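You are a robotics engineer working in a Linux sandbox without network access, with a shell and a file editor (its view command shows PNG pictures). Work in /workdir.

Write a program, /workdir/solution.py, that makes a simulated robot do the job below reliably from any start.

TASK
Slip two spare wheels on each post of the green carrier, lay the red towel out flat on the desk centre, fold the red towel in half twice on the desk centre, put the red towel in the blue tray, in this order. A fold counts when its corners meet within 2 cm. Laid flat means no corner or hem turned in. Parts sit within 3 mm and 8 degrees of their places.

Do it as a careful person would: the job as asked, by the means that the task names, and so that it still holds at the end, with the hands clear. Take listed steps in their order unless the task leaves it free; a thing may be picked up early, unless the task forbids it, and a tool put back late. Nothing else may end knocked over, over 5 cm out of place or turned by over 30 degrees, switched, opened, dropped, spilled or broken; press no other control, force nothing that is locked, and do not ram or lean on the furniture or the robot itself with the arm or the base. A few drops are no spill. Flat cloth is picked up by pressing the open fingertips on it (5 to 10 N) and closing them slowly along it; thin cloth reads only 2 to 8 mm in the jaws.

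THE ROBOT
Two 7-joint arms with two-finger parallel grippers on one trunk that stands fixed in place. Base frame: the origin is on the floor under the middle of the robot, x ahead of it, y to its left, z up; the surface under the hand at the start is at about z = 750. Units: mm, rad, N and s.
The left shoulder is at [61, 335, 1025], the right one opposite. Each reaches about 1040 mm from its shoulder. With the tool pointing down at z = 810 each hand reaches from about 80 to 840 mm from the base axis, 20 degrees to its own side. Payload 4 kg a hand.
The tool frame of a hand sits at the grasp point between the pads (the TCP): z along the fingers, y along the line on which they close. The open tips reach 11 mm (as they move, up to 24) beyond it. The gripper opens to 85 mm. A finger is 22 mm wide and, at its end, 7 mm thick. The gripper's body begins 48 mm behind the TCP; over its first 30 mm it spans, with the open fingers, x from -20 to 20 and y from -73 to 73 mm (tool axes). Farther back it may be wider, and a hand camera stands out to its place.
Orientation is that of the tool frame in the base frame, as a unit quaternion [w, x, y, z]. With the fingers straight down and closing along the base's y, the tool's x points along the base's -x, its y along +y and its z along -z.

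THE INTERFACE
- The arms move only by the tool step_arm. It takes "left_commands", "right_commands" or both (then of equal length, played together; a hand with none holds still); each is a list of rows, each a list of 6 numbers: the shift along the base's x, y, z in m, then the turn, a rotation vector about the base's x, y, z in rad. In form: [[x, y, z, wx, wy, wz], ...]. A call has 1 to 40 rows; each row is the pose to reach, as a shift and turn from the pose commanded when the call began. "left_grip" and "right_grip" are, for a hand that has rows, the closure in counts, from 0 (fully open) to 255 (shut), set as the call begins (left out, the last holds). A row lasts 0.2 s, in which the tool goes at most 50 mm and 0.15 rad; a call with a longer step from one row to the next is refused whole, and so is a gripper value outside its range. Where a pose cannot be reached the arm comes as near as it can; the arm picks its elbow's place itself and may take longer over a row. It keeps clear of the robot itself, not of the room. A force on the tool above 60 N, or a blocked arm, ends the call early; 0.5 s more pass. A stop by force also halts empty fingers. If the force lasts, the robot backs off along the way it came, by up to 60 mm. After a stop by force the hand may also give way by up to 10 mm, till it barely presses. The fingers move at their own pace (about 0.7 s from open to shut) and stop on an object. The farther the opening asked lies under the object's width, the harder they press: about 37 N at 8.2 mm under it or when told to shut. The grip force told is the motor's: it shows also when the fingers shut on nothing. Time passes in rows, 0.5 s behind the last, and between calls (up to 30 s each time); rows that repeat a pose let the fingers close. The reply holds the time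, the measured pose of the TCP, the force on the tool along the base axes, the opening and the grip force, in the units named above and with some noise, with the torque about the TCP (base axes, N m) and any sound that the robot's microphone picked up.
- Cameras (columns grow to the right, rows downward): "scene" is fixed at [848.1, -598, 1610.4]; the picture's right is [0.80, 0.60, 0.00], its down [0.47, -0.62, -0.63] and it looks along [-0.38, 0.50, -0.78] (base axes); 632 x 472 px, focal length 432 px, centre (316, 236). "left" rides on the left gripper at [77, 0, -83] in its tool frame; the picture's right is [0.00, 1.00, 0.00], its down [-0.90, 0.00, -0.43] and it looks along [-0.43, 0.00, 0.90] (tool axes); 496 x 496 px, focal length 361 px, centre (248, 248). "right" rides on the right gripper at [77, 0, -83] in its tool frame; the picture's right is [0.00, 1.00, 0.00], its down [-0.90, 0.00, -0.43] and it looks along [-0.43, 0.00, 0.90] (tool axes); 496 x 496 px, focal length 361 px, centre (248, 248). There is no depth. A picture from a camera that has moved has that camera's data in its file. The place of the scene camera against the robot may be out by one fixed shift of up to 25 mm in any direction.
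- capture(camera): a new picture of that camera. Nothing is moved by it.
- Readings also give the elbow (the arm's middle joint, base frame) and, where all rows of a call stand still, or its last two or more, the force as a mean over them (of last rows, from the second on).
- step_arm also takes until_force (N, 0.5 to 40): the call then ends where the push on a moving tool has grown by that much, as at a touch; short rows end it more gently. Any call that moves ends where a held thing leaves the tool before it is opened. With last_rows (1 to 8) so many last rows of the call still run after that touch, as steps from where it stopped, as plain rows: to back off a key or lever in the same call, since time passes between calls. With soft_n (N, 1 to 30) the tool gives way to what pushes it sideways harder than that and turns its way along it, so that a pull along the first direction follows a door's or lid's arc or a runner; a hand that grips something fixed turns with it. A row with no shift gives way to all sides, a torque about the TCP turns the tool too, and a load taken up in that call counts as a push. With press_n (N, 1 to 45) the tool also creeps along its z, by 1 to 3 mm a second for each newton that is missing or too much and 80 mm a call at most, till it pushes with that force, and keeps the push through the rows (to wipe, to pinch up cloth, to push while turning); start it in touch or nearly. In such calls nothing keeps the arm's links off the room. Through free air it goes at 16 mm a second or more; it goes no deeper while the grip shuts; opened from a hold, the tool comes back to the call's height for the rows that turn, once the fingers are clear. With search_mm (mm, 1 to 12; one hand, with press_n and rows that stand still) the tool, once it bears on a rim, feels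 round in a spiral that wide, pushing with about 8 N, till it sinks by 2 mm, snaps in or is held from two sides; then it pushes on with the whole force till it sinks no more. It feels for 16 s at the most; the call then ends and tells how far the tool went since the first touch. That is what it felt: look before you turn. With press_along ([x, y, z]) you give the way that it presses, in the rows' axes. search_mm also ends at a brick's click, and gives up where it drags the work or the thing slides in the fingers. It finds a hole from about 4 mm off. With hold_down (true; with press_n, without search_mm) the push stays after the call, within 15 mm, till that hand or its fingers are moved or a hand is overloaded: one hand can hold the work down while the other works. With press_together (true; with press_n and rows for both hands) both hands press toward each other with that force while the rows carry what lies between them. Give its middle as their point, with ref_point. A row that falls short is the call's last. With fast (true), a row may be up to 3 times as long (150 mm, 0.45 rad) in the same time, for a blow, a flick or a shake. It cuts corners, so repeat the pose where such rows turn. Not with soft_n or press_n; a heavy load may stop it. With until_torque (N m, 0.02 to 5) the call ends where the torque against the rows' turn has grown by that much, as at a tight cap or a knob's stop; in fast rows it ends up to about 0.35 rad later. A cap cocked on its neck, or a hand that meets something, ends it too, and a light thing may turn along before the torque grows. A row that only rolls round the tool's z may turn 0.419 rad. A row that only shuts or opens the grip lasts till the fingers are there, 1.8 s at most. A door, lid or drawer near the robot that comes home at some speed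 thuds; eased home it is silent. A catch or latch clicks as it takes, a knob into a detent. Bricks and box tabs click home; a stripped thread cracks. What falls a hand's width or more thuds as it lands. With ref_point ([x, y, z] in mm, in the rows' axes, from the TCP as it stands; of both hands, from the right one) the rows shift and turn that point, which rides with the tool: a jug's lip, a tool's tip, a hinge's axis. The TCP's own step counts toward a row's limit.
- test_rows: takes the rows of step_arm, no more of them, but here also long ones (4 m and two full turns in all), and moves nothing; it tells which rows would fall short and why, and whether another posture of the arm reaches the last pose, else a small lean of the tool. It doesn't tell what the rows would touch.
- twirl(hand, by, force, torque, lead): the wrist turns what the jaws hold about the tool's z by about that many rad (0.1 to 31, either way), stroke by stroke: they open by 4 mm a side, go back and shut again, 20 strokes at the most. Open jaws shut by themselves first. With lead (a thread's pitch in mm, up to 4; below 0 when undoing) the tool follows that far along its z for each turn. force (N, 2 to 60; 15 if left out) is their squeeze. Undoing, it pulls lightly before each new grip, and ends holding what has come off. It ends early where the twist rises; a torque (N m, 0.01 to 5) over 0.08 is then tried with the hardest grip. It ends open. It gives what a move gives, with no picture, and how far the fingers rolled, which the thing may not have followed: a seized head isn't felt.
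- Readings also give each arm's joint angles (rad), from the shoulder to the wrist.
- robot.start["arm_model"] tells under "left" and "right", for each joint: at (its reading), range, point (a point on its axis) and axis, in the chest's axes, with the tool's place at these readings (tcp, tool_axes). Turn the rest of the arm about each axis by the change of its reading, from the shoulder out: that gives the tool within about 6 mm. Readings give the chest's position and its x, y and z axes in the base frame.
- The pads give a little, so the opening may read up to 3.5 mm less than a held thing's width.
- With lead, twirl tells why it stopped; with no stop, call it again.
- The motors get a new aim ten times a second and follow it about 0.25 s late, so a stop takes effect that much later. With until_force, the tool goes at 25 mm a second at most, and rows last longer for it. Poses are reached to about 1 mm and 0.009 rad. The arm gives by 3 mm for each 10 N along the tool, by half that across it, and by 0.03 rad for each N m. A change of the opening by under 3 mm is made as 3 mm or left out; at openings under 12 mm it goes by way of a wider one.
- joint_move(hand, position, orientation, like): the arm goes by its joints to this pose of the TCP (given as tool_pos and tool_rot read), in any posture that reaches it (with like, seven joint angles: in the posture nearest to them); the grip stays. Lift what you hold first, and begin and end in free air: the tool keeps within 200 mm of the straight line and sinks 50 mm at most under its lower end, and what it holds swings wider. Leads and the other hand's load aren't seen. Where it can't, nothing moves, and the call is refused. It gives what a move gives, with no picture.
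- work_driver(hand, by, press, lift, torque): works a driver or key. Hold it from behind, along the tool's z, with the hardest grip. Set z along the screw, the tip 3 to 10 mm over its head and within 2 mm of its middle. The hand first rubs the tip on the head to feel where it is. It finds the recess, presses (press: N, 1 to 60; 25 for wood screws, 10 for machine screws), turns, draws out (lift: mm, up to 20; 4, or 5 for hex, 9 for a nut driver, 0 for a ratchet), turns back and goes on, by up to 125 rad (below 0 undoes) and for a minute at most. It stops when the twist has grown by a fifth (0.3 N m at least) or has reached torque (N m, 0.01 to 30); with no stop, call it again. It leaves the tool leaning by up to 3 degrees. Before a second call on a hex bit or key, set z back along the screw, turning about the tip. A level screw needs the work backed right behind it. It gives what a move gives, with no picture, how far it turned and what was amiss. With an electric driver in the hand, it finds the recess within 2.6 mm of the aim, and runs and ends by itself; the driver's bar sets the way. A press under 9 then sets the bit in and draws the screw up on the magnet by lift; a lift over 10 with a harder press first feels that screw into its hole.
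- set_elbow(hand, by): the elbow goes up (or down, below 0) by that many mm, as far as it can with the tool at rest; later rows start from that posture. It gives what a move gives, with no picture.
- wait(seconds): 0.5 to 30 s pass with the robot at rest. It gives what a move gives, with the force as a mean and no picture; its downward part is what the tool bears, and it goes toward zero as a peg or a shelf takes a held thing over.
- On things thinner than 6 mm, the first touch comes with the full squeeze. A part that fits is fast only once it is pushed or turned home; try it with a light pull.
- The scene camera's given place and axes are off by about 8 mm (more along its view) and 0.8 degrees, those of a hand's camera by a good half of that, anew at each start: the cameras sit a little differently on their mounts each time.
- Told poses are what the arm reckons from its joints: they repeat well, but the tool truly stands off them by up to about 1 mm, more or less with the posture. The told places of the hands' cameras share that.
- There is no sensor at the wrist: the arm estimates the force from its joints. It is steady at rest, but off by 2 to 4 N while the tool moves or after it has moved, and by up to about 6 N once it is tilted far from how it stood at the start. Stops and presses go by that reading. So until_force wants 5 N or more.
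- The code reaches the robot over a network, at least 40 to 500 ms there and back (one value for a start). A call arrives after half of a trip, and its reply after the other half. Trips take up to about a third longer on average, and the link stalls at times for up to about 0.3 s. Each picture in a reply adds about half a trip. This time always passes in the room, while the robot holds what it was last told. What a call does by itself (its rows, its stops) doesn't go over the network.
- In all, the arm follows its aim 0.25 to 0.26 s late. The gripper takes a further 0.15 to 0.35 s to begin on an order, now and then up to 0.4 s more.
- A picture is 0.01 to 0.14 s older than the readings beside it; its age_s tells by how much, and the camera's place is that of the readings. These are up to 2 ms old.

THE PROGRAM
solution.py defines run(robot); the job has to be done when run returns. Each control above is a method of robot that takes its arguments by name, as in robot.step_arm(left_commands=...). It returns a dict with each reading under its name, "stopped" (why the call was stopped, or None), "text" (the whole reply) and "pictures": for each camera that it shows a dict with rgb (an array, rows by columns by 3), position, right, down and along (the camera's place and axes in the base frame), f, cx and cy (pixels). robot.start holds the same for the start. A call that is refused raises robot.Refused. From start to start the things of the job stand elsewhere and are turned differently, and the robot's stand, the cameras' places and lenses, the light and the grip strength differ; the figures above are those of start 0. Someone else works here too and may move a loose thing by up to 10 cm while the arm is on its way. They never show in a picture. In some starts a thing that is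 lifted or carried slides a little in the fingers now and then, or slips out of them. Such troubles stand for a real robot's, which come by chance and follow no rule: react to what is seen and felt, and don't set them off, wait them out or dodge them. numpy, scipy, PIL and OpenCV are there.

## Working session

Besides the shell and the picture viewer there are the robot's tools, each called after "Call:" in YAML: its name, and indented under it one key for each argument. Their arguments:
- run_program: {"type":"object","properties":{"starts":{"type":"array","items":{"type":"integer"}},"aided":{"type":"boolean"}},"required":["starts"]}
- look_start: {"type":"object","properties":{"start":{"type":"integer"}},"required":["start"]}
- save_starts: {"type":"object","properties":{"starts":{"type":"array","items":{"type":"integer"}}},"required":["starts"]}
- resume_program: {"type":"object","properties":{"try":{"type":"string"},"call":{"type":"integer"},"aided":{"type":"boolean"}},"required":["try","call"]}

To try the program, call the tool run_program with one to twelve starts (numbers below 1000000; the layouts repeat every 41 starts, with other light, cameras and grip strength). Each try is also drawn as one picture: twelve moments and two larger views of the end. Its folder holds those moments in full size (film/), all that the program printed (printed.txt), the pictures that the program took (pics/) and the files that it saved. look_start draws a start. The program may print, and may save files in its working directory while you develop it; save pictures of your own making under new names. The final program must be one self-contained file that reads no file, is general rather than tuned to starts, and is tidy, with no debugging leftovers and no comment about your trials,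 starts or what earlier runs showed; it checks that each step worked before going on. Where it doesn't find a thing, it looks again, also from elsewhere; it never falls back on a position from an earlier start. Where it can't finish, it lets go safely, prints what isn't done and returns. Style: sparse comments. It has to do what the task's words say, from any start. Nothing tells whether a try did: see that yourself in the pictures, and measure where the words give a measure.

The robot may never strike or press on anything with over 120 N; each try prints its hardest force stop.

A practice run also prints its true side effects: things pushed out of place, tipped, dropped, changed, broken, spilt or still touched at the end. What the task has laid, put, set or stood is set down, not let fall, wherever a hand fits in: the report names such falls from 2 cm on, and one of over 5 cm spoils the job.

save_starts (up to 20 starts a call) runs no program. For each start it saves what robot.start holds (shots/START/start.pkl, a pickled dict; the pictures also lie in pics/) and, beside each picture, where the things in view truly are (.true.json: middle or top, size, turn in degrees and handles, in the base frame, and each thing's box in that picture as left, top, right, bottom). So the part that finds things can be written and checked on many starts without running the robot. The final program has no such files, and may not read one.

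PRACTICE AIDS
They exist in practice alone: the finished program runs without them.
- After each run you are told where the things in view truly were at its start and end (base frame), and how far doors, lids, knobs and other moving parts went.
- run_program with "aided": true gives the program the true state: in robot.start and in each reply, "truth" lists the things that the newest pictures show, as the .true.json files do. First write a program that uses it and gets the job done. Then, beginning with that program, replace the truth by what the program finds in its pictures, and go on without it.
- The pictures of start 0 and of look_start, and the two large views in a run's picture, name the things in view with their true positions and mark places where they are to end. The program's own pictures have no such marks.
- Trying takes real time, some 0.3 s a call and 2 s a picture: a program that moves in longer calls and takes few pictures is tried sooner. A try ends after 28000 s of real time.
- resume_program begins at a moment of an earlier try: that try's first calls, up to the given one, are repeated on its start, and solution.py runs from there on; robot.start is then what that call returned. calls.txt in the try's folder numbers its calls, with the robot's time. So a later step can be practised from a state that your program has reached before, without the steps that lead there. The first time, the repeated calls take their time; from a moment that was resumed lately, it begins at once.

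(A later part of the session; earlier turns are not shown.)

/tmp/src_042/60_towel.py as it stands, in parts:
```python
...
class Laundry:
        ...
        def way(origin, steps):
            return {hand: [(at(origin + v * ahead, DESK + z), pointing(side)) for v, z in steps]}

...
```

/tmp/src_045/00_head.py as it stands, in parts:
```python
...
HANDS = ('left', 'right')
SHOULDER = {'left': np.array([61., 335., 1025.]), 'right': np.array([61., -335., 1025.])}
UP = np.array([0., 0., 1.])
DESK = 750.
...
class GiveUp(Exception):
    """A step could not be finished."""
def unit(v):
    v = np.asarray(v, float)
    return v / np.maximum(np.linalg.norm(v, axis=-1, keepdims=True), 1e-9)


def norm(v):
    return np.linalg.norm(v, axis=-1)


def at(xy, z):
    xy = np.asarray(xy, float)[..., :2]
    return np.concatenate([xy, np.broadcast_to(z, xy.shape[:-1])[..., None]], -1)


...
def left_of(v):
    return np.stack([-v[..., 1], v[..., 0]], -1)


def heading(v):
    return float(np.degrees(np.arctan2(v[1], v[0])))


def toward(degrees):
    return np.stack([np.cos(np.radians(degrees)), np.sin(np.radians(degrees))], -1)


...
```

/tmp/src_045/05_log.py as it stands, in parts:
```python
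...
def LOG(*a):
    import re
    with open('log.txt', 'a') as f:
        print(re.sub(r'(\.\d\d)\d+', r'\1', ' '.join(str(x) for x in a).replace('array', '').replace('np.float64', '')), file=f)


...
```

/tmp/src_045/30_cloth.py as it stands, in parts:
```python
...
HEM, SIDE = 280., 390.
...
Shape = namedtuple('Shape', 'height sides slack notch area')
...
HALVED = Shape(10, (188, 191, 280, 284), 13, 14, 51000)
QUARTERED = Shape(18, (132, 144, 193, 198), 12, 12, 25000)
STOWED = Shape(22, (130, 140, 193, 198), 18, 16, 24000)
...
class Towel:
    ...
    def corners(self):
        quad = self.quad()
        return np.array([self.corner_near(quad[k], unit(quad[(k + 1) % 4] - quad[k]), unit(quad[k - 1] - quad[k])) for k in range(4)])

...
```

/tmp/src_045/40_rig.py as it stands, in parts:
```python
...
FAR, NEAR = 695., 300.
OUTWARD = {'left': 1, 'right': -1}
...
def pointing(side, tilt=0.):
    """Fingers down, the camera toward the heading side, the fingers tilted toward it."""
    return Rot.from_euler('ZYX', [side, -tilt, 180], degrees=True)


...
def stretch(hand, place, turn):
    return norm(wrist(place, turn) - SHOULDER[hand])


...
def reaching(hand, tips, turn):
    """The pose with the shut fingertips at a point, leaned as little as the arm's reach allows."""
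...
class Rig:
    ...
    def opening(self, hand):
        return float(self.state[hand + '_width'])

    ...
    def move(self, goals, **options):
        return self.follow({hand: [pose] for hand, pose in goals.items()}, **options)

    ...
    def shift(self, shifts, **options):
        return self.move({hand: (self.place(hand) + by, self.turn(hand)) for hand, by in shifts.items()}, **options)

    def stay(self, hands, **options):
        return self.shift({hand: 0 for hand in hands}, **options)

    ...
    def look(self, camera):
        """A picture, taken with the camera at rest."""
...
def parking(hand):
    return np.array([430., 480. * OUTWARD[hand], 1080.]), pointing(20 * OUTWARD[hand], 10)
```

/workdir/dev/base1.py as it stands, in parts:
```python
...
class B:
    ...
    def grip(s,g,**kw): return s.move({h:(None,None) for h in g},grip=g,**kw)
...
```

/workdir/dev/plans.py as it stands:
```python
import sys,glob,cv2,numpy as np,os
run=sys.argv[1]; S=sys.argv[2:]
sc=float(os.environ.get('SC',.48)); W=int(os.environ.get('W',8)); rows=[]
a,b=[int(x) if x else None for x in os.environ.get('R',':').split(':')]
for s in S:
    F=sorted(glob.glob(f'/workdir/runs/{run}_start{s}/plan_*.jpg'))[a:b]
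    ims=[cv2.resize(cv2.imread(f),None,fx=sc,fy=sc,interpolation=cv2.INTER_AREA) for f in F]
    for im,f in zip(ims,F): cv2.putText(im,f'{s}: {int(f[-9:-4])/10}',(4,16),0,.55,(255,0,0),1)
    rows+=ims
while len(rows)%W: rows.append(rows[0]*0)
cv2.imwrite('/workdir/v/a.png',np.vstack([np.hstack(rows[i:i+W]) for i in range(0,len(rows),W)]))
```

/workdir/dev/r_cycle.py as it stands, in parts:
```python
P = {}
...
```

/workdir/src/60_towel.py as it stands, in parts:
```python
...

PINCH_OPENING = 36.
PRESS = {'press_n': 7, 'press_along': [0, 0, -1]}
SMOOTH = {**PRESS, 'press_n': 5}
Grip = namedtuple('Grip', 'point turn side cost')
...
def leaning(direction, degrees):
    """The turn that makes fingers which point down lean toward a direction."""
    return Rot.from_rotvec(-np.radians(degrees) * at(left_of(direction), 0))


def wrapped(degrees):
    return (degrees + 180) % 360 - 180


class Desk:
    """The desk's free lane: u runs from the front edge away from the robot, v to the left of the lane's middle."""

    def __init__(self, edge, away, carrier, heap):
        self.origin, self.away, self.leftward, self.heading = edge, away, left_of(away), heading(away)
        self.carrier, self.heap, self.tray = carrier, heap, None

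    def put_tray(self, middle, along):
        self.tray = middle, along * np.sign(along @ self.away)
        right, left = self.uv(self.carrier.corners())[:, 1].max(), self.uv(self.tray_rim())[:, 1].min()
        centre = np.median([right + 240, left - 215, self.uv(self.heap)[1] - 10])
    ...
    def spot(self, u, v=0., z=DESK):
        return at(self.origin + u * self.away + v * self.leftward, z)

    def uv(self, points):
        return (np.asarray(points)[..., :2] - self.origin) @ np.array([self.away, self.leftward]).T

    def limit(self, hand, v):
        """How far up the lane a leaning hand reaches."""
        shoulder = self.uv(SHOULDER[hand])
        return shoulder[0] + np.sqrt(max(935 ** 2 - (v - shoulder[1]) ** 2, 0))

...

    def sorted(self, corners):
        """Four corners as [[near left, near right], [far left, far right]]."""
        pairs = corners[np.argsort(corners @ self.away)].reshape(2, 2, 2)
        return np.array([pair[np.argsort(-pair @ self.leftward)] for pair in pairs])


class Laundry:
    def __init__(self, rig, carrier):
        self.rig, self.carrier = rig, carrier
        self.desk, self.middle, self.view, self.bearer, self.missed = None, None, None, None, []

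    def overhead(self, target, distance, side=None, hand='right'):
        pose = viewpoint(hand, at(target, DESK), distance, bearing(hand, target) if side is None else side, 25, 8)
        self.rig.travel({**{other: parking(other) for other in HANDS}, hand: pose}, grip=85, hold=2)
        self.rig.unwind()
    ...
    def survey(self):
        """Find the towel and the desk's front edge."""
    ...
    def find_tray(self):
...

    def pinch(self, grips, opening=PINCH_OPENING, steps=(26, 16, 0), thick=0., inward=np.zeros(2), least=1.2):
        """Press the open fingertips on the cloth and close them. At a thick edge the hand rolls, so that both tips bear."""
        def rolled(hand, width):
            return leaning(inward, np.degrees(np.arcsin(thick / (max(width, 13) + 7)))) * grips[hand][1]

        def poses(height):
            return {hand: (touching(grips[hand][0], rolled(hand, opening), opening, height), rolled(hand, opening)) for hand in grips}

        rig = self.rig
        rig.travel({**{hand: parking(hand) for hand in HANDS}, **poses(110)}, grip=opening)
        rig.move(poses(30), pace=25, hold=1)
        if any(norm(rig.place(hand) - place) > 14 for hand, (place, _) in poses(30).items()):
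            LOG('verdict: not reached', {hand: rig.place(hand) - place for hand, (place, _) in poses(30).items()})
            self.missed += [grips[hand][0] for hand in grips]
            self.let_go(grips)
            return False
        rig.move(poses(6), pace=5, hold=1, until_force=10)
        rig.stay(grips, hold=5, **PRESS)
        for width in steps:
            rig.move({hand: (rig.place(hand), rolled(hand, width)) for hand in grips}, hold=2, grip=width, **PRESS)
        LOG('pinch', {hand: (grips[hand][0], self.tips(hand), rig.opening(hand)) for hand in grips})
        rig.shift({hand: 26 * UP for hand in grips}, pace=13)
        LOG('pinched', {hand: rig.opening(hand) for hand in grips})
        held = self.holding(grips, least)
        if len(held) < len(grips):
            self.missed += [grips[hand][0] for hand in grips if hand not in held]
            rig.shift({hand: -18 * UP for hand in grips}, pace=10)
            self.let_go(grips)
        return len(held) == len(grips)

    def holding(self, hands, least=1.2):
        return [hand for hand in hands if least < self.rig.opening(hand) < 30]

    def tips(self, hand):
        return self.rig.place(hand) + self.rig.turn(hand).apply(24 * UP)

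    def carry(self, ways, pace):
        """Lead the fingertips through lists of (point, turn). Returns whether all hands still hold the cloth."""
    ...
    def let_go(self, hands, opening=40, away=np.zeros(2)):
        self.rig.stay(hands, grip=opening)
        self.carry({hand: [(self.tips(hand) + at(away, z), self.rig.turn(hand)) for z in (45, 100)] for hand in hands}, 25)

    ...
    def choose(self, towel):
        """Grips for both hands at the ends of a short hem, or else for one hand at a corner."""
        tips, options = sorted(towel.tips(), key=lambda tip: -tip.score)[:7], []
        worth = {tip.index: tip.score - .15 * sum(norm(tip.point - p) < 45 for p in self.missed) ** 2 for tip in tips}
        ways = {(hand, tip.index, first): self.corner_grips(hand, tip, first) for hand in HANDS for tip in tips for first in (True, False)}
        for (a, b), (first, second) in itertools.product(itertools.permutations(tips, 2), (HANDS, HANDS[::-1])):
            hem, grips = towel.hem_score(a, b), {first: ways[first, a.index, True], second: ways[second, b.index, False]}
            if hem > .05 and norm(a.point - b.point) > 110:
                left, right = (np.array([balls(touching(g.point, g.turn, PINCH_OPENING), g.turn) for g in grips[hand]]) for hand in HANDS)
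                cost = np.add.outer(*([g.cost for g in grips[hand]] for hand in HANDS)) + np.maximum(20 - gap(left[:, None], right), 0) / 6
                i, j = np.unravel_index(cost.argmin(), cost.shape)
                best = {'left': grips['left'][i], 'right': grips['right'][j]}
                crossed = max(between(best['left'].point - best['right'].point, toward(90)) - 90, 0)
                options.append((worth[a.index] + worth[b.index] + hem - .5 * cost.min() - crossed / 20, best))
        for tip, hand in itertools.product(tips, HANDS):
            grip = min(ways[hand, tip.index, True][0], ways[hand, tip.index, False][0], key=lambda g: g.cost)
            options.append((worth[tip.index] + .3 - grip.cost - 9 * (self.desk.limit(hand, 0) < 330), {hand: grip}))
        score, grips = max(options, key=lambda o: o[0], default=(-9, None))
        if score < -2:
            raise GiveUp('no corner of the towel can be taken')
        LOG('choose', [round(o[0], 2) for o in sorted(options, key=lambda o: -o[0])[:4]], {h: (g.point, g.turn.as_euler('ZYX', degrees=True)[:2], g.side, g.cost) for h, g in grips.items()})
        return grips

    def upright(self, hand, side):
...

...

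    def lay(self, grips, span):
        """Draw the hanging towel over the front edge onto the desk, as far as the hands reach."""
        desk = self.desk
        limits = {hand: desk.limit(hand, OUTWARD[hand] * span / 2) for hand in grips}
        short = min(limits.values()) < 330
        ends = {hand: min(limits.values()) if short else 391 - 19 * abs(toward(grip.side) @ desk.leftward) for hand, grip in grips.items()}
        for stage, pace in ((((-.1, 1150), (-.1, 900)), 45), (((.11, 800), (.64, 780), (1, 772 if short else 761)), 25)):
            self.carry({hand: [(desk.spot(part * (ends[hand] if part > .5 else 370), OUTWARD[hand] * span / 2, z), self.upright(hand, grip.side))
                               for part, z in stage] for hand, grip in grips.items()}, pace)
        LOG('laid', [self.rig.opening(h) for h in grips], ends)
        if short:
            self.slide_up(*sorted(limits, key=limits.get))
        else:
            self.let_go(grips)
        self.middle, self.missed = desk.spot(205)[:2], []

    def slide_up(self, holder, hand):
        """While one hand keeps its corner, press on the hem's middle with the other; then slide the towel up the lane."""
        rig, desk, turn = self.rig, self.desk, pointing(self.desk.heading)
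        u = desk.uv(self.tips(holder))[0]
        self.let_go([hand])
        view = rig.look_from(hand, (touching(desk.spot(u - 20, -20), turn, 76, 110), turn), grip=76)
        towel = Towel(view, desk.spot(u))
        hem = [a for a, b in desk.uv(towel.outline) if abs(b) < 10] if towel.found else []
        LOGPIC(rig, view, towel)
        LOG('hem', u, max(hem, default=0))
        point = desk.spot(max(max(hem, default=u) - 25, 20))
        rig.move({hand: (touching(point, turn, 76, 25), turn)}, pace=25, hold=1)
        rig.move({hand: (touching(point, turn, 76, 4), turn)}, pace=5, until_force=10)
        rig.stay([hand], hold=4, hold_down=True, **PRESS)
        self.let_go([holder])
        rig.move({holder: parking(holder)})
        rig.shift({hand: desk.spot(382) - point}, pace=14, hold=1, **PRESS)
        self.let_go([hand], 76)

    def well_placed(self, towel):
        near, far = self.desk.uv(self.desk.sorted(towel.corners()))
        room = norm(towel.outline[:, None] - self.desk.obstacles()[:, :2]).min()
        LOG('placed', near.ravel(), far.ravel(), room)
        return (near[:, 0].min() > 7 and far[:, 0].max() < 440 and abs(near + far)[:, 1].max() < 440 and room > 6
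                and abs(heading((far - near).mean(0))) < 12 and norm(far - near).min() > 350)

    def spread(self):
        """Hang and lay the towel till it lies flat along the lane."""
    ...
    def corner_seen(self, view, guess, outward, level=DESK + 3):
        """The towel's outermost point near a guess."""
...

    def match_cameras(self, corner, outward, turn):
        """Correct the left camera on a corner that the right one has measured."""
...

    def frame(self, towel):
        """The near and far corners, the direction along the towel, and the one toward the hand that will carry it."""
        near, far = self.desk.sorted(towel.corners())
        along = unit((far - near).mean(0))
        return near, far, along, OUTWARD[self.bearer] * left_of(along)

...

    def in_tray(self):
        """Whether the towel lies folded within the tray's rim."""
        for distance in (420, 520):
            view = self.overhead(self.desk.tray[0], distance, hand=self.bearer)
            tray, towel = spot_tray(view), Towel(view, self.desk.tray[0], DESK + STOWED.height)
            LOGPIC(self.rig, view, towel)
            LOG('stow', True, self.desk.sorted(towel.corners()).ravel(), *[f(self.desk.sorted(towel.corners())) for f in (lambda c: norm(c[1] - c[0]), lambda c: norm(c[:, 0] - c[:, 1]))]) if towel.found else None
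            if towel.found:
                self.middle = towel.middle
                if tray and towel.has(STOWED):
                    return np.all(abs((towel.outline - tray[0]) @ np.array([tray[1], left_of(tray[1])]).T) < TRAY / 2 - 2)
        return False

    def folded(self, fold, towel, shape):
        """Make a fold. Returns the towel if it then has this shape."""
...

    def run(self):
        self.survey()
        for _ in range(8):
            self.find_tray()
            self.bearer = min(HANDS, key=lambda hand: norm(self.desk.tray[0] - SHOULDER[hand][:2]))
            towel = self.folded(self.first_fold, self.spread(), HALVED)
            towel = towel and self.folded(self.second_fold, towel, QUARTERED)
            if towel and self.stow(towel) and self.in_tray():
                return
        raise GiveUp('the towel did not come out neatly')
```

```bash
cd /workdir; for s in 5 26; do echo == $s; grep -v "^joints\|^  look\|^room\|^carrier\|^survey\|^calib" runs/047_start$s/log.txt | cut -c1-210; done; W=9 SC=.4 python dev/plans.py 047 5 26
```

```text
== 5
verdict 62
tray (([ 709.4 , -215.43]), ([-0.7 ,  0.71])) desk -45.06 [ 502.99 -507.46  750.  ]
shape 3 [127.02 135.49 205.75 220.27] 9.53 30948.0
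choose [(2.06), (1.29), (1.17), (1.13)] {'left': (([ 541.11, -369.11]), ([-24.38, -40.  ]), (-55.06), (1.0)), 'right': (([ 478.26, -567.45]), ([-126.73,    0.  ]), (-135.06), (0.0))}
pinch {'left': (([ 541.11, -369.11]), ([ 542.25, -372.08,  764.68]), 3.6), 'right': (([ 478.26, -567.45]), ([ 478.97, -568.56,  757.9 ]), 0.8)}
pinched {'left': 3.6, 'right': 0.8}
shape 3 [125.32 157.63 203.41 216.97] 12.76 32692.0
choose [(1.76), (1.09), (1.05), (1.02)] {'left': (([ 548.23, -373.68]), ([-23.48, -50.  ]), (-55.06), (1.12)), 'right': (([ 481.36, -565.48]), ([-129.99,    0.  ]), (-135.06), (0.0))}
pinch {'left': (([ 548.23, -373.68]), ([ 548.5 , -376.77,  767.04]), 4.3), 'right': (([ 481.36, -565.48]), ([ 482.16, -565.52,  758.9 ]), 0.0)}
pinched {'left': 4.3, 'right': 0.0}
shape 3 [145.5  159.15 224.69 233.05] 37.25 34683.0
choose [(1.37), (0.95), (0.83), (0.81)] {'left': (([ 553.56, -373.48]), ([-27.19, -40.  ]), (-55.06), (1.0)), 'right': (([ 487.61, -563.49]), ([-125.16,    0.  ]), (-135.06), (0.0))}
pinch {'left': (([ 553.56, -373.48]), ([ 554.4 , -376.17,  765.15]), 4.0), 'right': (([ 487.61, -563.49]), ([ 488.19, -562.86,  759.  ]), 0.0)}
  stop 130.2 stopped in row 2 (right hand): the held thing left the tool; the commanded pose is now the measured one
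pinched {'left': 3.6, 'right': 0.0}
shape 3 [111.89 174.93 216.43 226.96] 14.61 35145.0
choose [(0.97), (0.84), (0.81), (0.74)] {'right': (([ 544.02, -375.35]), ([17.15,  0.  ]), (-135.06), (0.0))}
pinch {'right': (([ 544.02, -375.35]), ([ 545.96, -374.72,  758.2 ]), 7.2)}
pinched {'right': 6.8}
laid [6.5] {'right': (371.99)}
shape 3 [110.19 267.88 276.48 548.48] 111.00 53121.0
choose [(1.25), (0.94), (0.9), (0.82)] {'right': (([ 625.63, -633.76]), ([-134.68,    0.  ]), (-135.06), (0.0))}
pinch {'right': (([ 625.63, -633.76]), ([ 627.12, -633.76,  755.9 ]), 4.0)}
pinched {'right': 4.0}
laid [4.0] {'right': (371.99)}
shape 3 [125.99 230.53 337.9  423.6 ] 74.14 51250.0
choose [(1.22), (1.04), (0.77), (0.75)] {'right': (([ 630.01, -625.12]), ([-106.65,    0.  ]), (-135.06), (0.0))}
pinch {'right': (([ 630.01, -625.12]), ([ 631.57, -625.66,  753.4 ]), 4.0)}
pinched {'right': 4.0}
laid [4.0] {'right': (371.99)}
shape 3 [  1.89 312.05 430.25 506.21] 53.21 72147.0
choose [(1.75), (1.3), (1.11), (0.84)] {'left': (([ 529.23, -290.49]), ([-12.9, -30. ]), (29.93), (0.58)), 'right': (([ 330.75, -419.25]), ([-144.43,  -10.  ]), (-135.06), (0.42))}
pinch {'left': (([ 529.23, -290.49]), ([ 530.65, -293.14,  757.78]), 3.1), 'right': (([ 330.75, -419.25]), ([ 331.07, -419.94,  755.36]), 4.3)}
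pinched {'left': 3.1, 'right': 4.0}
  stop 272.3 stopped in row 16 (left hand): the force on the tool changed by as much as was asked; the commanded pose now l
taut 260.16 [(2.9, [1.4, -0.4, 0.9]), (4.0, [0.9, -0.4, -1.0])]
laid [2.9, 4.0] {'left': (218.56), 'right': (218.56)}
hem 218.31 223.29
shape 3 [269.51 297.26 313.96 394.06] 11.16 94593.0
choose [(2.25), (1.3), (1.23), (1.02)] {'left': (([ 448.84, -391.71]), ([-22.08, -40.  ]), (29.93), (1.35)), 'right': (([ 313.38, -587.6 ]), ([-110.28,    0.  ]), (-120.06), (0.0))}
pinch {'left': (([ 448.84, -391.71]), ([ 449.57, -395.19,  759.  ]), 4.3), 'right': (([ 313.38, -587.6 ]), ([ 315.57, -587.71,  753.  ]), 4.0)}
pinched {'left': 4.0, 'right': 4.0}
  stop 333.1 stopped in row 10 (right hand): the force on the tool changed by as much as was asked; the commanded pose now 
taut 238.34 [(4.0, [-0.2, -1.3, 1.3]), (4.0, [2.1, 2.2, -0.6])]
laid [4.0, 4.0] {'left': (216.67), 'right': (216.67)}
hem 216.24 240.52
shape 3 [268.18 275.97 395.28 399.13] 2.21 109985.0
placed [ 56.18 179.65  26.58 -94.73] [ 449.51  140.46  424.44 -126.54] 71.81
choose [(2.58), (1.29), (1.29), (1.26)] {'left': (([ 531.68, -293.67]), ([ -5.12, -30.  ]), (29.93), (0.80)), 'right': (([ 334.48, -450.36]), ([-124.25,    0.  ]), (-120.06), (0.0))}
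pinch {'left': (([ 531.68, -293.67]), ([ 532.3 , -295.73,  756.92]), 3.6), 'right': (([ 334.48, -450.36]), ([ 337.56, -451.22,  753.4 ]), 4.0)}
  stop 392.6 stopped in row 2 (left hand): the held thing left the tool; the commanded pose is now the measured one
pinched {'left': 1.6, 'right': 4.0}
laid [0.0, 4.0] {'left': (213.52), 'right': (213.52)}
hem 213.33 0
  stop 427.2 stopped in row 3 (right hand): the held thing left the tool; the commanded pose is now the measured one
== 26
verdict 62
tray (([ 715.26, -279.33]), ([-0.61,  0.79])) desk -44.96 [ 516.93 -562.09  750.  ]
shape 3 [ 98.73 193.75 217.07 249.31] 25.13 35356.0
choose [(1.56), (1.3), (1.22), (1.08)] {'left': (([ 413.35, -480.28]), ([-96.44, -50.  ]), (55.03), (1.55)), 'right': (([ 610.1 , -477.13]), ([82.99,  0.  ]), (-44.96), (0.0))}
pinch {'left': (([ 413.35, -480.28]), ([ 416.92, -483.45,  766.76]), 2.0), 'right': (([ 610.1 , -477.13]), ([ 610.67, -476.94,  756.2 ]), 1.3)}
pinched {'left': 2.0, 'right': 0.0}
shape 3 [118.77 178.37 232.88 246.32] 26.84 37136.0
choose [(1.57), (1.29), (1.07), (1.01)] {'left': (([ 404.65, -481.5 ]), ([-98.89, -50.  ]), (55.03), (1.33)), 'right': (([ 606.63, -482.39]), ([81.69,  0.  ]), (-44.96), (0.0))}
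pinch {'left': (([ 404.65, -481.5 ]), ([ 407.56, -484.28,  766.9 ]), 2.9), 'right': (([ 606.63, -482.39]), ([ 606.6 , -483.54,  757.9 ]), 0.0)}
pinched {'left': 2.0, 'right': 0.0}
shape 3 [ 60.17 229.55 283.1  306.87] 73.29 40200.0
choose [(1.29), (0.93), (0.85), (0.8)] {'right': (([ 486.15, -644.25]), ([-146.1,    0. ]), (-134.96), (0.0))}
pinch {'right': (([ 486.15, -644.25]), ([ 487.44, -644.57,  752.9 ]), 4.0)}
pinched {'right': 4.0}
laid [4.0] {'right': (372.00)}
shape 3 [117.25 275.04 341.65 410.7 ] 23.05 65279.0
choose [(1.71), (1.26), (1.22), (1.11)] {'left': (([ 468.18, -339.48]), ([-12.85, -30.  ]), (30.03), (1.01)), 'right': (([ 331.51, -530.7 ]), ([-112.35,    0.  ]), (-134.96), (0.0))}
pinch {'left': (([ 468.18, -339.48]), ([ 469.41, -342.25,  757.35]), 4.9), 'right': (([ 331.51, -530.7 ]), ([ 332.48, -531.45,  753.1 ]), 4.0)}
pinched {'left': 4.9, 'right': 4.0}
  stop 174.5 stopped in row 16 (left hand): the force on the tool changed by as much as was asked; the commanded pose now l
taut 263.21 [(4.9, [-4.6, -2.4, -0.8]), (4.0, [3.7, 4.0, 0.7])]
laid [4.9, 4.0] {'left': (165.29), 'right': (165.29)}
hem 165.05 190.37
shape 3 [269.98 276.41 307.98 373.03] 2.54 91718.0
choose [(2.34), (1.29), (1.28), (1.26)] {'left': (([ 579.05, -365.52]), ([-20.89, -50.  ]), (30.03), (1.26)), 'right': (([ 385.43, -510.34]), ([-126.2,    0. ]), (-119.96), (0.0))}
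pinch {'left': (([ 579.05, -365.52]), ([ 579.73, -368.71,  760.41]), 3.6), 'right': (([ 385.43, -510.34]), ([ 386.34, -510.28,  753.7 ]), 4.0)}
pinched {'left': 3.6, 'right': 4.0}
  stop 237.1 stopped in row 13 (right hand): the force on the tool changed by as much as was asked; the commanded pose now 
taut 247.38 [(3.6, [-3.5, -2.4, -1.0]), (4.0, [1.6, 3.4, 0.1])]
laid [3.6, 4.0] {'left': (163.67), 'right': (163.67)}
hem 163.47 162.10
shape 3 [263.67 275.75 395.58 397.9 ] 2.92 108526.0
choose [(2.35), (1.29), (1.29), (1.12)] {'left': (([ 508.14, -374.38]), ([-15.1, -50. ]), (30.03), (1.26)), 'right': (([ 330.3 , -543.59]), ([-134.88,    0.  ]), (-134.96), (0.0))}
pinch {'left': (([ 508.14, -374.38]), ([ 508.52, -377.3 ,  760.66]), 3.6), 'right': (([ 330.3 , -543.59]), ([ 332.56, -544.23,  752.9 ]), 4.0)}
pinched {'left': 3.6, 'right': 4.0}
  stop 301.7 stopped in row 12 (left hand): the force on the tool changed by as much as was asked; the commanded pose now l
taut 249.18 [(3.2, [-2.5, -2.1, -1.6]), (4.0, [2.6, 3.4, -0.2])]
laid [3.2, 4.0] {'left': (163.86), 'right': (163.86)}
hem 163.78 167.58
shape 3 [270.77 271.97 395.12 397.14] 3.51 108161.0
placed [  18.03  118.74   31.68 -152.89] [ 412.65  138.68  428.25 -131.63] 92.59
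matched [ 7.27 -4.33  0.  ] [-4.05 -7.35  0.64  0.    0.    0.  ]
pinch {'left': (([ 462.23, -373.9 ]), ([ 463.2 , -377.29,  756.87]), 4.3), 'right': (([ 307.36, -545.26]), ([ 309.09, -546.35,  752.9 ]), 4.0)}
pinched {'left': 4.3, 'right': 4.0}
fold1 guess [ 625.82 -488.29  445.84 -690.58]
fold1 seen [ 617.56 -491.85  437.84 -687.25]
first_fold True [ 532.14 -392.79  317.32 -564.09  638.34 -508.77  424.38 -700.45] [157.25 173.37] [274.76 287.26]
shape 10 [157.25 173.37 274.76 287.26] 10.97 47364.0
verdict False
verdict 62
tray (([ 715.32, -279.35]), ([-0.61,  0.79])) desk -44.96 [ 516.93 -562.09  750.  ]
shape 3 [159.57 176.09 278.27 291.41] 11.14 48661.0
choose [(1.3), (1.19), (1.13), (1.04)] {'right': (([ 341.63, -567.97]), ([-143.22,    0.  ]), (-44.96), (0.0))}
pinch {'right': (([ 341.63, -567.97]), ([ 342.32, -568.66,  756.6 ]), 7.9)}
pinched {'right': 7.9}
laid [7.2] {'right': (391.0)}
shape 3 [ 96.84 198.15 260.27 295.45] 16.21 36162.0
choose [(1.3), (1.21), (1.05), (0.82)] {'right': (([ 446.69, -600.57]), ([-113.99,    0.  ]), (-44.96), (0.0))}
pinch {'right': (([ 446.69, -600.57]), ([ 447.99, -601.11,  755.9 ]), 6.5)}
pinched {'right': 5.9}
laid [4.3] {'right': (391.0)}
shape 3 [164.2  167.62 224.23 266.74] 9.94 37305.0
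choose [(1.29), (1.18), (1.12), (0.91)] {'right': (([ 522.15, -674.95]), ([-103.46,    0.  ]), (-44.96), (0.0))}
pinch {'right': (([ 522.15, -674.95]), ([ 524.22, -676.01,  753.2 ]), 4.9)}
pinched {'right': 4.9}
laid [4.9] {'right': (391.0)}
shape 3 [156.71 221.85 245.52 476.99] 17.38 54049.0
choose [(1.67), (1.29), (0.87), (0.83)] {'left': (([ 420.26, -368.58]), ([-41.74, -20.  ]), (30.03), (1.23)), 'right': (([ 356.87, -538.3 ]), ([-107.83,    0.  ]), (-134.96), (0.0))}
pinch {'left': (([ 420.26, -368.58]), ([ 418.83, -371.21,  756.01]), 5.9), 'right': (([ 356.87, -538.3 ]), ([ 357.22, -537.78,  753.1 ]), 4.0)}
pinched {'left': 4.3, 'right': 4.0}
  stop 517.4 stopped in row 6 (left hand): the force on the tool changed by as much as was asked; the commanded pose now li
taut 195.01 [(3.6, [-4.1, -0.1, -1.4]), (4.0, [2.1, 4.0, -0.7])]
laid [3.2, 4.0] {'left': (157.80), 'right': (157.80)}
hem 156.72 180.05
shape 3 [212.67 229.23 398.31 401.46] 2.80 86846.0
choose [(1.99), (1.29), (1.26), (1.16)] {'left': (([ 505.02, -384.55]), ([-15.08, -50.  ]), (30.03), (1.26)), 'right': (([ 365.13, -503.34]), ([-140.27,    0.  ]), (-134.96), (0.0))}
pinch {'left': (([ 505.02, -384.55]), ([ 504.9 , -387.7 ,  763.19]), 3.6), 'right': (([ 365.13, -503.34]), ([ 366.84, -502.52,  752.9 ]), 4.0)}
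pinched {'left': 3.6, 'right': 4.0}
  stop 578.4 stopped in row 4 (left hand): the force on the tool changed by as much as was asked; the commanded pose now li
taut 185.95 [(3.6, [-5.6, -1.2, -1.6]), (4.0, [2.4, 2.9, 1.3])]
laid [3.2, 4.0] {'left': (156.71), 'right': (156.71)}
hem 155.61 173.07
shape 3 [194.49 223.09 398.1  398.1 ] 4.26 86081.0
choose [(2.17), (1.29), (1.28), (1.17)] {'left': (([ 468.76, -382.94]), ([-18.26, -40.  ]), (30.03), (1.14)), 'right': (([ 333.7 , -522.46]), ([-119.29,    0.  ]), (-119.96), (0.0))}
pinch {'left': (([ 468.76, -382.94]), ([ 470.54, -385.84,  763.18]), 3.6), 'right': (([ 333.7 , -522.46]), ([ 336.23, -522.98,  753.7 ]), 4.0)}
pinched {'left': 3.2, 'right': 4.0}
  stop 645.5 stopped in row 10 (left hand): the force on the tool changed by as much as was asked; the commanded pose now l
taut 225.93 [(3.2, [-4.4, -1.9, -0.3]), (4.0, [1.1, 3.2, -0.4])]
laid [2.9, 4.0] {'left': (161.36), 'right': (161.36)}
hem 161.01 165.25
shape 3 [237.39 240.58 398.45 402.61] 5.02 94430.0
choose [(2.16), (1.29), (1.27), (1.14)] {'left': (([ 487.75, -390.89]), ([-25.65, -40.  ]), (30.03), (1.35)), 'right': (([ 336.59, -534.49]), ([-119.96,    0.  ]), (-119.96), (0.0))}
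pinch {'left': (([ 487.75, -390.89]), ([ 486.33, -396.88,  762.57]), 5.6), 'right': (([ 336.59, -534.49]), ([ 338.92, -534.35,  753.5 ]), 4.0)}
pinched {'left': 5.2, 'right': 4.0}
  stop 709.2 stopped in row 5 (right hand): the force on the tool changed by as much as was asked; the commanded pose now l
taut 215.01 [(4.3, [-4.6, 0.4, -0.7]), (4.0, [3.5, 2.9, -0.9])]
laid [4.3, 4.0] {'left': (160.14), 'right': (160.14)}
hem 159.60 177.20
shape 3 [268.4  276.43 386.9  396.42] 3.57 107995.0
placed [  21.51  145.59   29.89 -130.71] [ 408.35  152.51  426.01 -115.31] 76.99
matched [-1.35 -0.1   0.  ] [-2.86 -6.72  0.54  0.    0.    0.  ]
pinch {'left': (([ 483.01, -357.21]), ([ 484.55, -360.01,  757.51]), 4.3), 'right': (([ 321.83, -528.8 ]), ([ 323.4, -529.6,  752.7]), 4.0)}
pinched {'left': 4.3, 'right': 4.0}
fold1 guess [ 635.47 -472.3   458.71 -674.28]
fold1 seen [ 628.17 -485.41  445.71 -674.28]
first_fold True [ 542.46 -385.59  311.86 -536.14  654.63 -531.16  430.95 -692.43] [183.77 196.49] [275.4  275.76]
shape 10 [183.77 196.49 275.4  275.76] 13.69 54305.0
pinch {'left': (([ 543.11, -417.56]), ([ 542.77, -424.72,  760.12]), 7.6), 'right': (([ 631.61, -532.42]), ([ 628.9 , -538.6 ,  757.92]), 3.2)}
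pinched {'left': 7.6, 'right': 2.9}
second_fold False
verdict False
```

View /workdir/v/a.png

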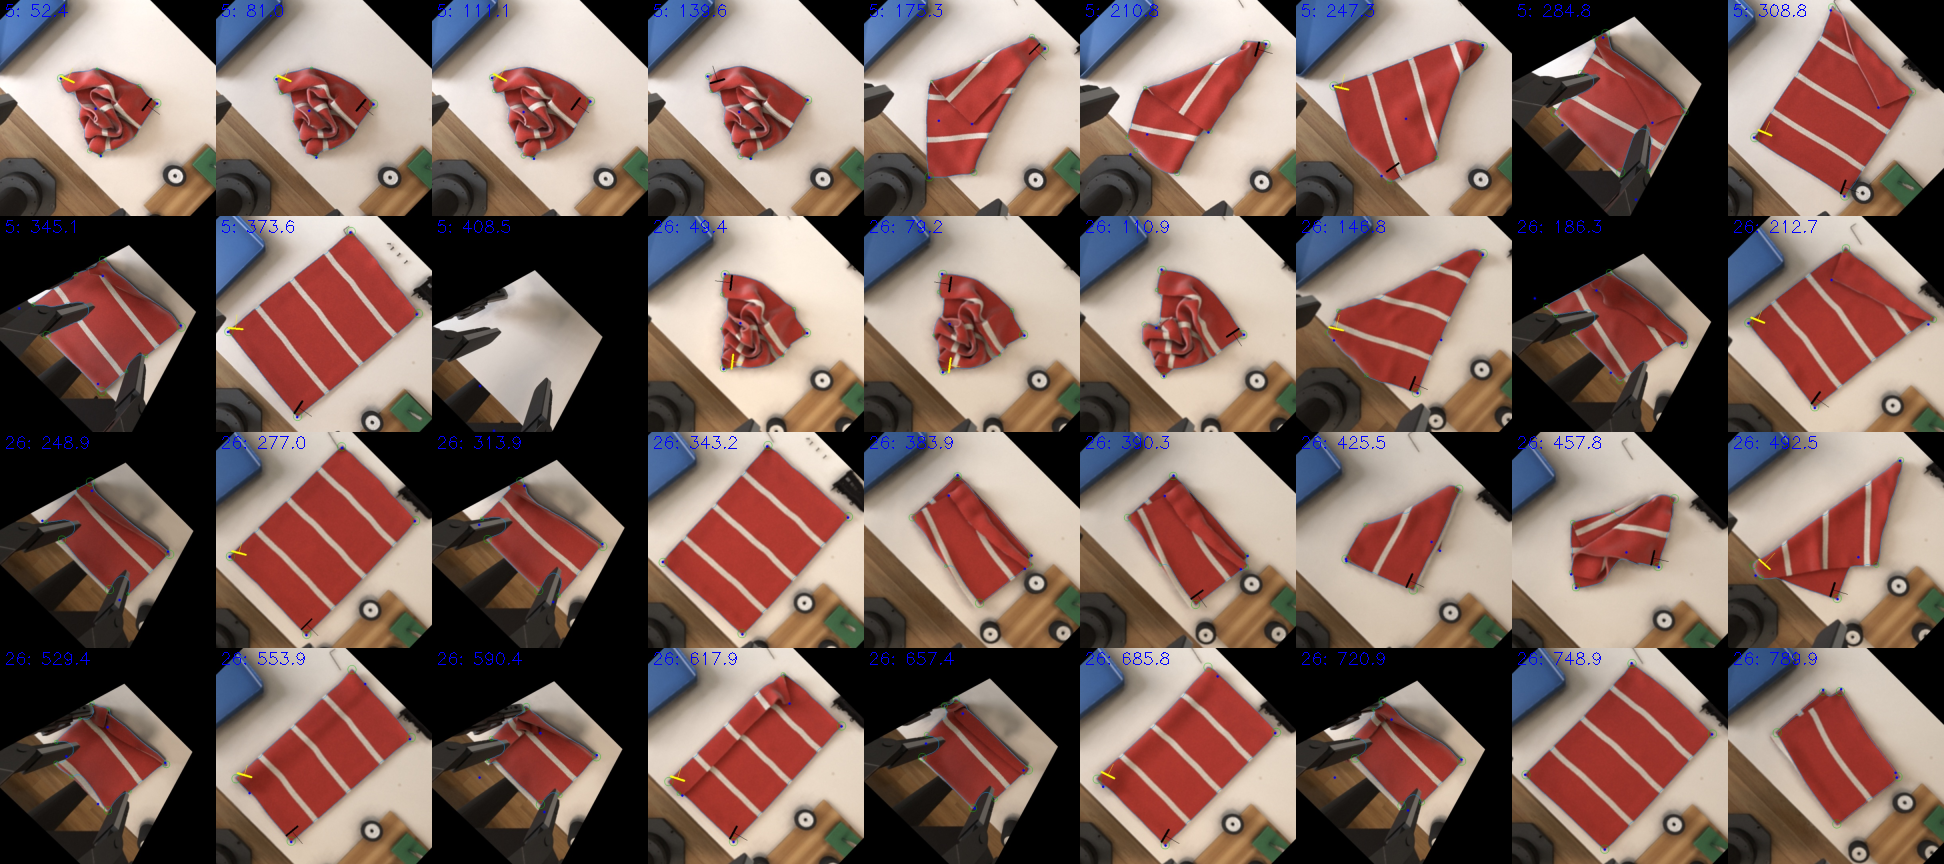

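```bash
cd /workdir; python - <<'E'
import glob,re,numpy as np
num=lambda l:[float(x) for x in re.findall(r'-?\d+\.?\d*',l)]
from collections import Counter
ok=Counter(); lost=Counter()
for d in sorted(glob.glob('runs/04[2357]_start*')):
    j=None
    for l in open(d+'/log.txt'):
        if l.startswith('pinched'): j=num(l)
        if l.startswith('laid') and j:
            v=num(l[:l.index(']')])
            for a,b in zip(j,v): (lost if b<1.2 else ok)[min(round(a*2)/2,8)]+=1
print(sorted(ok.items())); print(sorted(lost.items()))
E
grep -n "captur\|step_arm" runs/047_start26/calls.txt | awk -F'[ :]+' '$0~/34[0-9]\./' | head; sed -n 1,3p runs/047_start26/calls.txt; cat dev/mk.py; cat dev/x5.py | head -40
```

```text
[(2.5, 5), (3.0, 9), (3.5, 33), (4.0, 89), (4.5, 110), (5.0, 38), (5.5, 7), (6.0, 4), (6.5, 8), (7.0, 12), (7.5, 11), (8.0, 16)]
[(1.5, 2), (2.0, 1), (4.5, 1), (5.0, 1), (6.0, 1), (7.0, 1), (7.5, 1), (8, 6)]
155:155 341.4 s capture
156:156 343.2 s step_arm
157:157 343.3 s capture
158:158 349.1 s step_arm
159:159 349.2 s capture
1 7.8 s joint_move
2 13.7 s joint_move
3 14.8 s step_arm
"usage: mk.py RUN START BODY -> solution.py that goes on from a resumed state"
import sys,re,glob,numpy as np
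run,s,body=sys.argv[1:4]
L=open(f'/workdir/runs/{run}_start{s}/log.txt').read().split('\n')
num=lambda l:[float(x) for x in re.findall(r'-?\d+\.?\d*',l)]
g=lambda k:[num(l) for l in L if l.startswith(k)]
E={h:([0]*7 if not g('calibrated '+h) else g('calibrated '+h)[-1])[1:] for h in ('left','right')}
sv=g('survey')[-1]; tr=g('tray')[0]; ca=g('carrier')[-1]
src=''.join(open(f).read() for f in sorted(glob.glob('/workdir/src/[0-8]*.py')))
src+=f'''

def resumed(robot):
    rig = Rig(robot)
    for h, e in {E}.items():
        rig.errors[h] = np.append(e[:3], np.radians(e[3:6]))
    carrier = Carrier({ca[2:5]}, Rot.from_euler('z', {ca[8]}, degrees=True))
    L = Laundry(rig, carrier)
    L.desk = Desk(np.array({sv[:2]}), toward({tr[4]}), carrier, np.array({sv[4:6]}))
    L.desk.put_tray(np.array({tr[:2]}), unit({tr[2:4]}))
    L.middle = L.desk.spot(205)[:2]
    return rig, L


def T(rig, tag='', cam='scene'):
    rig.call('capture', camera=cam)
    for t in rig.state['truth']:
        if t['name'] == 'red towel':
            C = np.array(t['own_corners'])
            print(tag, C.astype(int).tolist(), t['top_z'], *[(h[0], np.round(rig.place(h) + rig.turn(h).apply(24 * UP)).astype(int).tolist(), rig.opening(h), rig.state[h + '_ft_force'][2]) for h in HANDS if rig.place(h)[2] < 960])
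            return C

'''+open(f'/workdir/dev/{body}.py').read()
open('/workdir/solution.py','w').write(src)
P = dict(a=32, b=60, w=76, thick=0, h=40, iron=1, wide=76, n=2, press=5)
P.update(PARAMS)


def O(rig, tag, cam='scene'):
    rig.call('capture', camera=cam)
    for t in rig.state['truth']:
        if t['name'] == 'red towel':
            C = np.array(t['own_corners'])
            O.k = getattr(O, 'k', np.argsort(C[:, 2])[[0, 3, 2, 1]])
            C = C[O.k]
            print(tag, 'MAX %.0f' % norm(C[:, None, :2] - C[:, :2]).max(), (C[1:] - C[0])[:, :2].astype(int).tolist(), 'z', (C[:, 2] - 750).astype(int).tolist(), 'top', t['top_z'] - 750, 'jaw', rig.opening('left'))


def run(robot):
    rig, self = resumed(robot)
    self.bearer = hand = 'left'
    self.middle = next(np.mean(t['own_corners'], 0)[:2] - [90, 60] for t in rig.state['truth'] if t['name'] == 'red towel')
    towel = Towel(rig.look('right'), self.middle, DESK + 18)
    O(rig, 'start')
    for n in range(P['n']):
        near, far, along, aside = self.frame(towel)
        tray, lengthwise = self.desk.tray
        if n < P['n'] - 1:
            tray = self.desk.spot(150, 40)[:2]
        point = far[(far @ aside).argmax()] - P['a'] * along - P['b'] * aside
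        turn = reaching(hand, at(point, 760), pointing(heading(along)))[1]
        self.pinch({hand: (point, turn)}, P['w'], (*np.arange(P['w'] - 11, 20, -11.), 0), P['thick'], -aside, 1)
        O(rig, 'pinched', hand)
        axes = np.array([lengthwise, OUTWARD[hand] * left_of(lengthwise)])
        offset = np.array([along, aside]) @ (point - np.mean([near, far], (0, 1)))
        ahead, goal = unit(offset @ axes), tray + (offset - [0, 15]) @ axes
        for k, (origin, pace, steps) in enumerate(((point, 25, ((15, 60), (58, 116), (97, 250))), (goal, 25, ((160, 250),)),
                                    (goal, 15, ((160, 194), (136, 151), (78, 107), (39, 58), (10, P['h'] + 10), (0, P['h']))))):
            self.carry({hand: [(at(origin - back * ahead, DESK + z), pointing(heading(lengthwise))) for back, z in steps]}, pace)
            if k:
                O(rig, ('hang', 'down')[k - 1], ('scene', hand)[k - 1])
        if P['iron']:
            rig.shift({hand: (DESK + 16 - self.tips(hand)[2]) * UP}, pace=6, until_force=8)
            press = {'press_n': P['press'], 'press_along': [0, 0, -1]}
```

```bash
cd /workdir; python - <<'E'
p='src/60_towel.py'; s=open(p).read()
def sub(a,b,new):
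    global s
    i=s.index(a); j=s.index(b,i); s=s[:i]+new+s[j:]
sub("    def sorted(self, corners):","class Laundry:","\n")
s=s.replace('''def wrapped(degrees):
    return (degrees + 180) % 360 - 180
''','''def wrapped(degrees):
    return (degrees + 180) % 360 - 180


def least_tilt(hand, side, points, least=0):
    """The least tilt toward a side with which a hand reaches these points of the desk."""
    return next((t for t in range(least, 56, 2) if stretch(hand, at(points, DESK + 25), pointing(side, t)).max() < FAR - 15), 56)


def in_order(corners, along):
    """Four corners as [[near left, near right], [far left, far right]], seen along a direction."""
    pairs = corners[np.argsort(corners @ along)].reshape(2, 2, 2)
    return np.array([pair[np.argsort(-pair @ left_of(along))] for pair in pairs])
''')
s=s.replace("self.desk, self.middle, self.view, self.bearer, self.missed = None, None, None, None, []","self.desk = self.middle = self.view = self.bearer = self.crosswise = None\n        self.missed = []")
s=s.replace("def pinch(self, grips, opening=PINCH_OPENING, steps=(26, 16, 0), thick=0., inward=np.zeros(2), least=1.2):","def pinch(self, grips, opening=PINCH_OPENING, least=2.3, thick=0., inward=np.zeros(2)):")
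s=s.replace("        for width in steps:\n            rig.move({hand: (rig.place","        for width in (*np.arange(opening - 10, 15, -10), 0):\n            rig.move({hand: (rig.place")
sub("    def lay(self","    def slide_up",'''    def lay(self, grips, span):
        """Draw the hanging towel onto the desk as far as the hands reach; over the front edge if both hold it."""
        desk, hands = self.desk, list(grips)
        limits = {hand: desk.limit(hand, OUTWARD[hand] * span / 2) for hand in grips}
        ends = {hand: 391 - 19 * abs(toward(grip.side) @ desk.leftward) for hand, grip in grips.items()}
        short = min(limits.values()) < LEAST_REACH
        if short:
            ends = dict.fromkeys(grips, min(limits.values()))

        def draw(pace, *steps):
            self.carry({hand: [(desk.spot(u * ends[hand] / 370 if u > 40 else u, OUTWARD[hand] * span / 2, z), self.upright(hand, grips[hand].side))
                               for u, z in steps] for hand in hands}, pace)

        if len(self.holding(grips)) == 2:
            draw(45, (-35, 1150), (-35, 900))
            draw(25, (40, 800), (237, 780), (370, 772 if short else 761))
        else:
            draw(30, (30, 1130), (130, 990), (280, 830), (370, 761))
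        LOG('laid', [self.rig.opening(h) for h in grips], ends)
        if short and self.holding(grips):
            weak, strong = sorted(limits, key=limits.get)
            if self.holding([weak]):
                self.slide_up(weak, strong)
            else:
                self.let_go([weak])
                self.rig.move({weak: parking(weak)})
                hands, ends = [strong], {strong: 372}
                draw(25, (370, 761))
        self.let_go(self.holding(grips, -9) if short else grips) if not short or self.holding(grips, -9) else None
        self.middle, self.missed = desk.spot(205)[:2], []

''')
s=s.replace("9 * (self.desk.limit(hand, 0) < 330)","9 * (self.desk.limit(hand, 0) < LEAST_REACH)")
s=s.replace("PINCH_OPENING = 36.\n","PINCH_OPENING = 36.\nLEAST_REACH = 330.\n")
s=s.replace("self.desk.uv(self.desk.sorted(towel.corners()))","self.desk.uv(in_order(towel.corners(), self.desk.away))")
sub("    def frame(self","    def in_tray",'''    def plan_folds(self):
        """Choose the hand that will carry the towel, and fold crosswise first where a hand falls short of the lane's end."""
        self.find_tray()
        self.bearer = min(HANDS, key=lambda hand: norm(self.desk.tray[0] - SHOULDER[hand][:2]))
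        self.crosswise = min(self.desk.limit(hand, OUTWARD[hand] * HEM / 2) for hand in HANDS) < LEAST_REACH

    def frame(self, towel):
        """The corners near and far along the first fold's way, that way, and the second fold's way."""
        first, second = (self.desk.away, OUTWARD[self.bearer] * self.desk.leftward)[::-1 if self.crosswise else 1]
        near, far = in_order(towel.corners(), first)
        along = unit((far - near).mean(0))
        return near, far, along, left_of(along) * np.sign(left_of(along) @ second)

    def first_fold(self, towel):
        """Take two corners, draw the towel within reach, and lay them on the other two."""
        near, far, along, aside = self.frame(towel)
        outward, scale = np.outer([1, -1], left_of(along)), norm(far - near).mean() / SIDE
        hands = min(itertools.permutations(HANDS), key=lambda order: norm(near - [SHOULDER[hand][:2] for hand in order]).max())
        turns, points, pull = [pointing(heading(way)) for way in outward], near + 14 * along - 16 * outward, np.clip(norm(far.mean(0)) - 710, 20, 155)
        if self.crosswise:
            turns, pull = [pointing(heading(aside), least_tilt(hand, heading(aside), [near[k], far[k]])) for k, hand in enumerate(hands)], 0
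        k = hands.index('left')
        self.match_cameras(self.corner_seen(self.view, near[k], outward[k] - along), outward[k] - along, turns[k])
        if not self.pinch(dict(zip(hands, zip(points, turns)))):
            return False
        start, far, span = points - pull * along, far - (pull + 18) * along, norm(points[0] - points[1]) - 3
        for stage in ((0, 36), (.225, 126), (.5, 150), (.7, 116)), ((.9, 55), (1, 0)):
            # The upper layer lies a little aside, since the second fold gives it the shorter way.
            end = far.mean(0) + P['shift'] * aside + np.outer([.5, -.5], unit(far[0] - far[1])) * span
            end -= np.outer(P['aim'] - P['skew'] * outward @ aside, along)
            self.carry({hand: [(at(start[k] + part * (end[k] - start[k]), DESK + max(scale * z, 26)), leaning(-outward[k], 5) * turns[k])
                               for part, z in stage] for k, hand in enumerate(hands)}, 28)
            if stage[-1][0] < 1:
                LOG('fold1 guess', far.ravel())
                far = np.array([self.corner_seen(self.rig.look(hand), far[k], along + outward[k]) for k, hand in enumerate(hands)])
                along = -left_of(unit(far[0] - far[1]))
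                LOG('fold1 seen', far.ravel())
        self.let_go(HANDS, 26)
        self.middle = far.mean(0) - scale * SIDE / 4 * along
        return True

    def second_fold(self, towel):
        """Take one end, with one hand behind the other if there is room, and lay it on the other end."""
        near, far, along, aside = self.frame(towel)
        (source, target), backward, side = np.argsort(far @ aside), unit(near - far), heading(along)
        length = norm(far[0] - far[1])
        tilts = {hand: least_tilt(hand, side, np.array([far[source] - 96 * aside, far[target]]) - 13 * along, 16) for hand in HANDS}
        outer, inner = sorted(HANDS, key=lambda hand: (tilts[hand], norm(self.middle - SHOULDER[hand][:2])))
        backs = {outer: P['back']} if self.crosswise else {outer: 13, inner: 158}
        turns = {outer: pointing(side, tilts[outer]), inner: pointing(side, tilts[outer] + 17)}
        starts = {hand: far[source] + back * backward[source] + 19 * aside for hand, back in backs.items()}
        if not self.pinch({hand: (starts[hand], turns[hand]) for hand in backs}, 56, 5.5, 6, aside):
            return False
        corner = far[target] - 8 * aside
        for stage in ((.1, 10), (.3, 44), (.5, 60), (.7, 50)), ((.85, 28), (.95, 10)), ((1, 0),):
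            ends = {hand: corner + (back - P['fore']) * backward[target] - P['over'] * aside for hand, back in backs.items()}
            self.carry({hand: [(at(starts[hand] + part * (ends[hand] - starts[hand]), DESK + 36 + z * (length - 100) / 180),
                                leaning(aside, 16 * (1 - part)) * turns[hand]) for part, z in stage] for hand in backs}, 20)
            LOG('fold2 guess', corner)
            corner = self.corner_seen(self.rig.look(outer), corner, along + aside, DESK + 11)
            LOG('fold2 seen', corner, {h: self.tips(h) for h in HANDS})
        self.let_go(backs, 34)
        self.middle = corner - length / 4 * aside - norm(far - near).mean() / 2 * along
        return True

    def stow(self, towel):
        """Take all layers beside the four corners, draw the towel into the tray with the rest trailing, and smooth the pinch out."""
        near, far, along, aside = self.frame(towel)
        self.find_tray()
        rig, hand, (tray, lengthwise) = self.rig, self.bearer, self.desk.tray
        point = far[(far @ aside).argmax()] - P['a'] * along - P['b'] * aside
        if not self.pinch({hand: (point, reaching(hand, at(point, 760), pointing(heading(along)))[1])}, 76, 13.5):
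            return False
        spin, offset = heading(lengthwise) - heading(aside if self.crosswise else along), point - np.mean([near, far], (0, 1))
        offset, turn = norm(offset) * toward(heading(offset) + spin), pointing(heading(along) + spin)
        for origin, pace, steps in ((point, 25, ((15, 60), (58, 116), (97, 250))), (tray + offset, 25, ((160, 250),)),
                                    (tray + offset, 15, ((160, 194), (136, 151), (78, 107), (39, 58), (10, 50), (0, 40)))):
            if not self.carry({hand: [(at(origin - back * unit(offset), DESK + z), turn) for back, z in steps]}, pace):
                break
        else:
            rig.shift({hand: -24 * UP}, pace=6, until_force=8)
            rig.stay([hand], hold=4, **SMOOTH)
            LOG('pressed', self.tips(hand), rig.opening(hand))
            for width in range(28, 77, 12):
                rig.stay([hand], hold=2, grip=width, **SMOOTH)
        self.let_go([hand], 76)
        return True

''')
s=s.replace("self.desk.sorted(towel.corners())","in_order(towel.corners(), self.desk.away)")
sub("    def run(self):","        raise GiveUp('the towel did not come out",'''    def run(self):
        self.survey()
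        for _ in range(8):
            self.plan_folds()
            towel = self.folded(self.first_fold, self.spread(), STRIP if self.crosswise else HALVED)
            towel = towel and self.folded(self.second_fold, towel, QUARTERED)
            if towel and self.stow(towel) and self.in_tray():
                return
''')
open(p,'w').write(s)
p='src/30_cloth.py'; s=open(p).read()
s=s.replace("QUARTERED = ","STRIP = Shape(10, (133, 136, 390, 397), 13, 14, 50000)\nQUARTERED = ")
open(p,'w').write(s)
E
grep -n "let_go(self.holding" src/60_towel.py
```

```text
266:        self.let_go(self.holding(grips, -9) if short else grips) if not short or self.holding(grips, -9) else None
```

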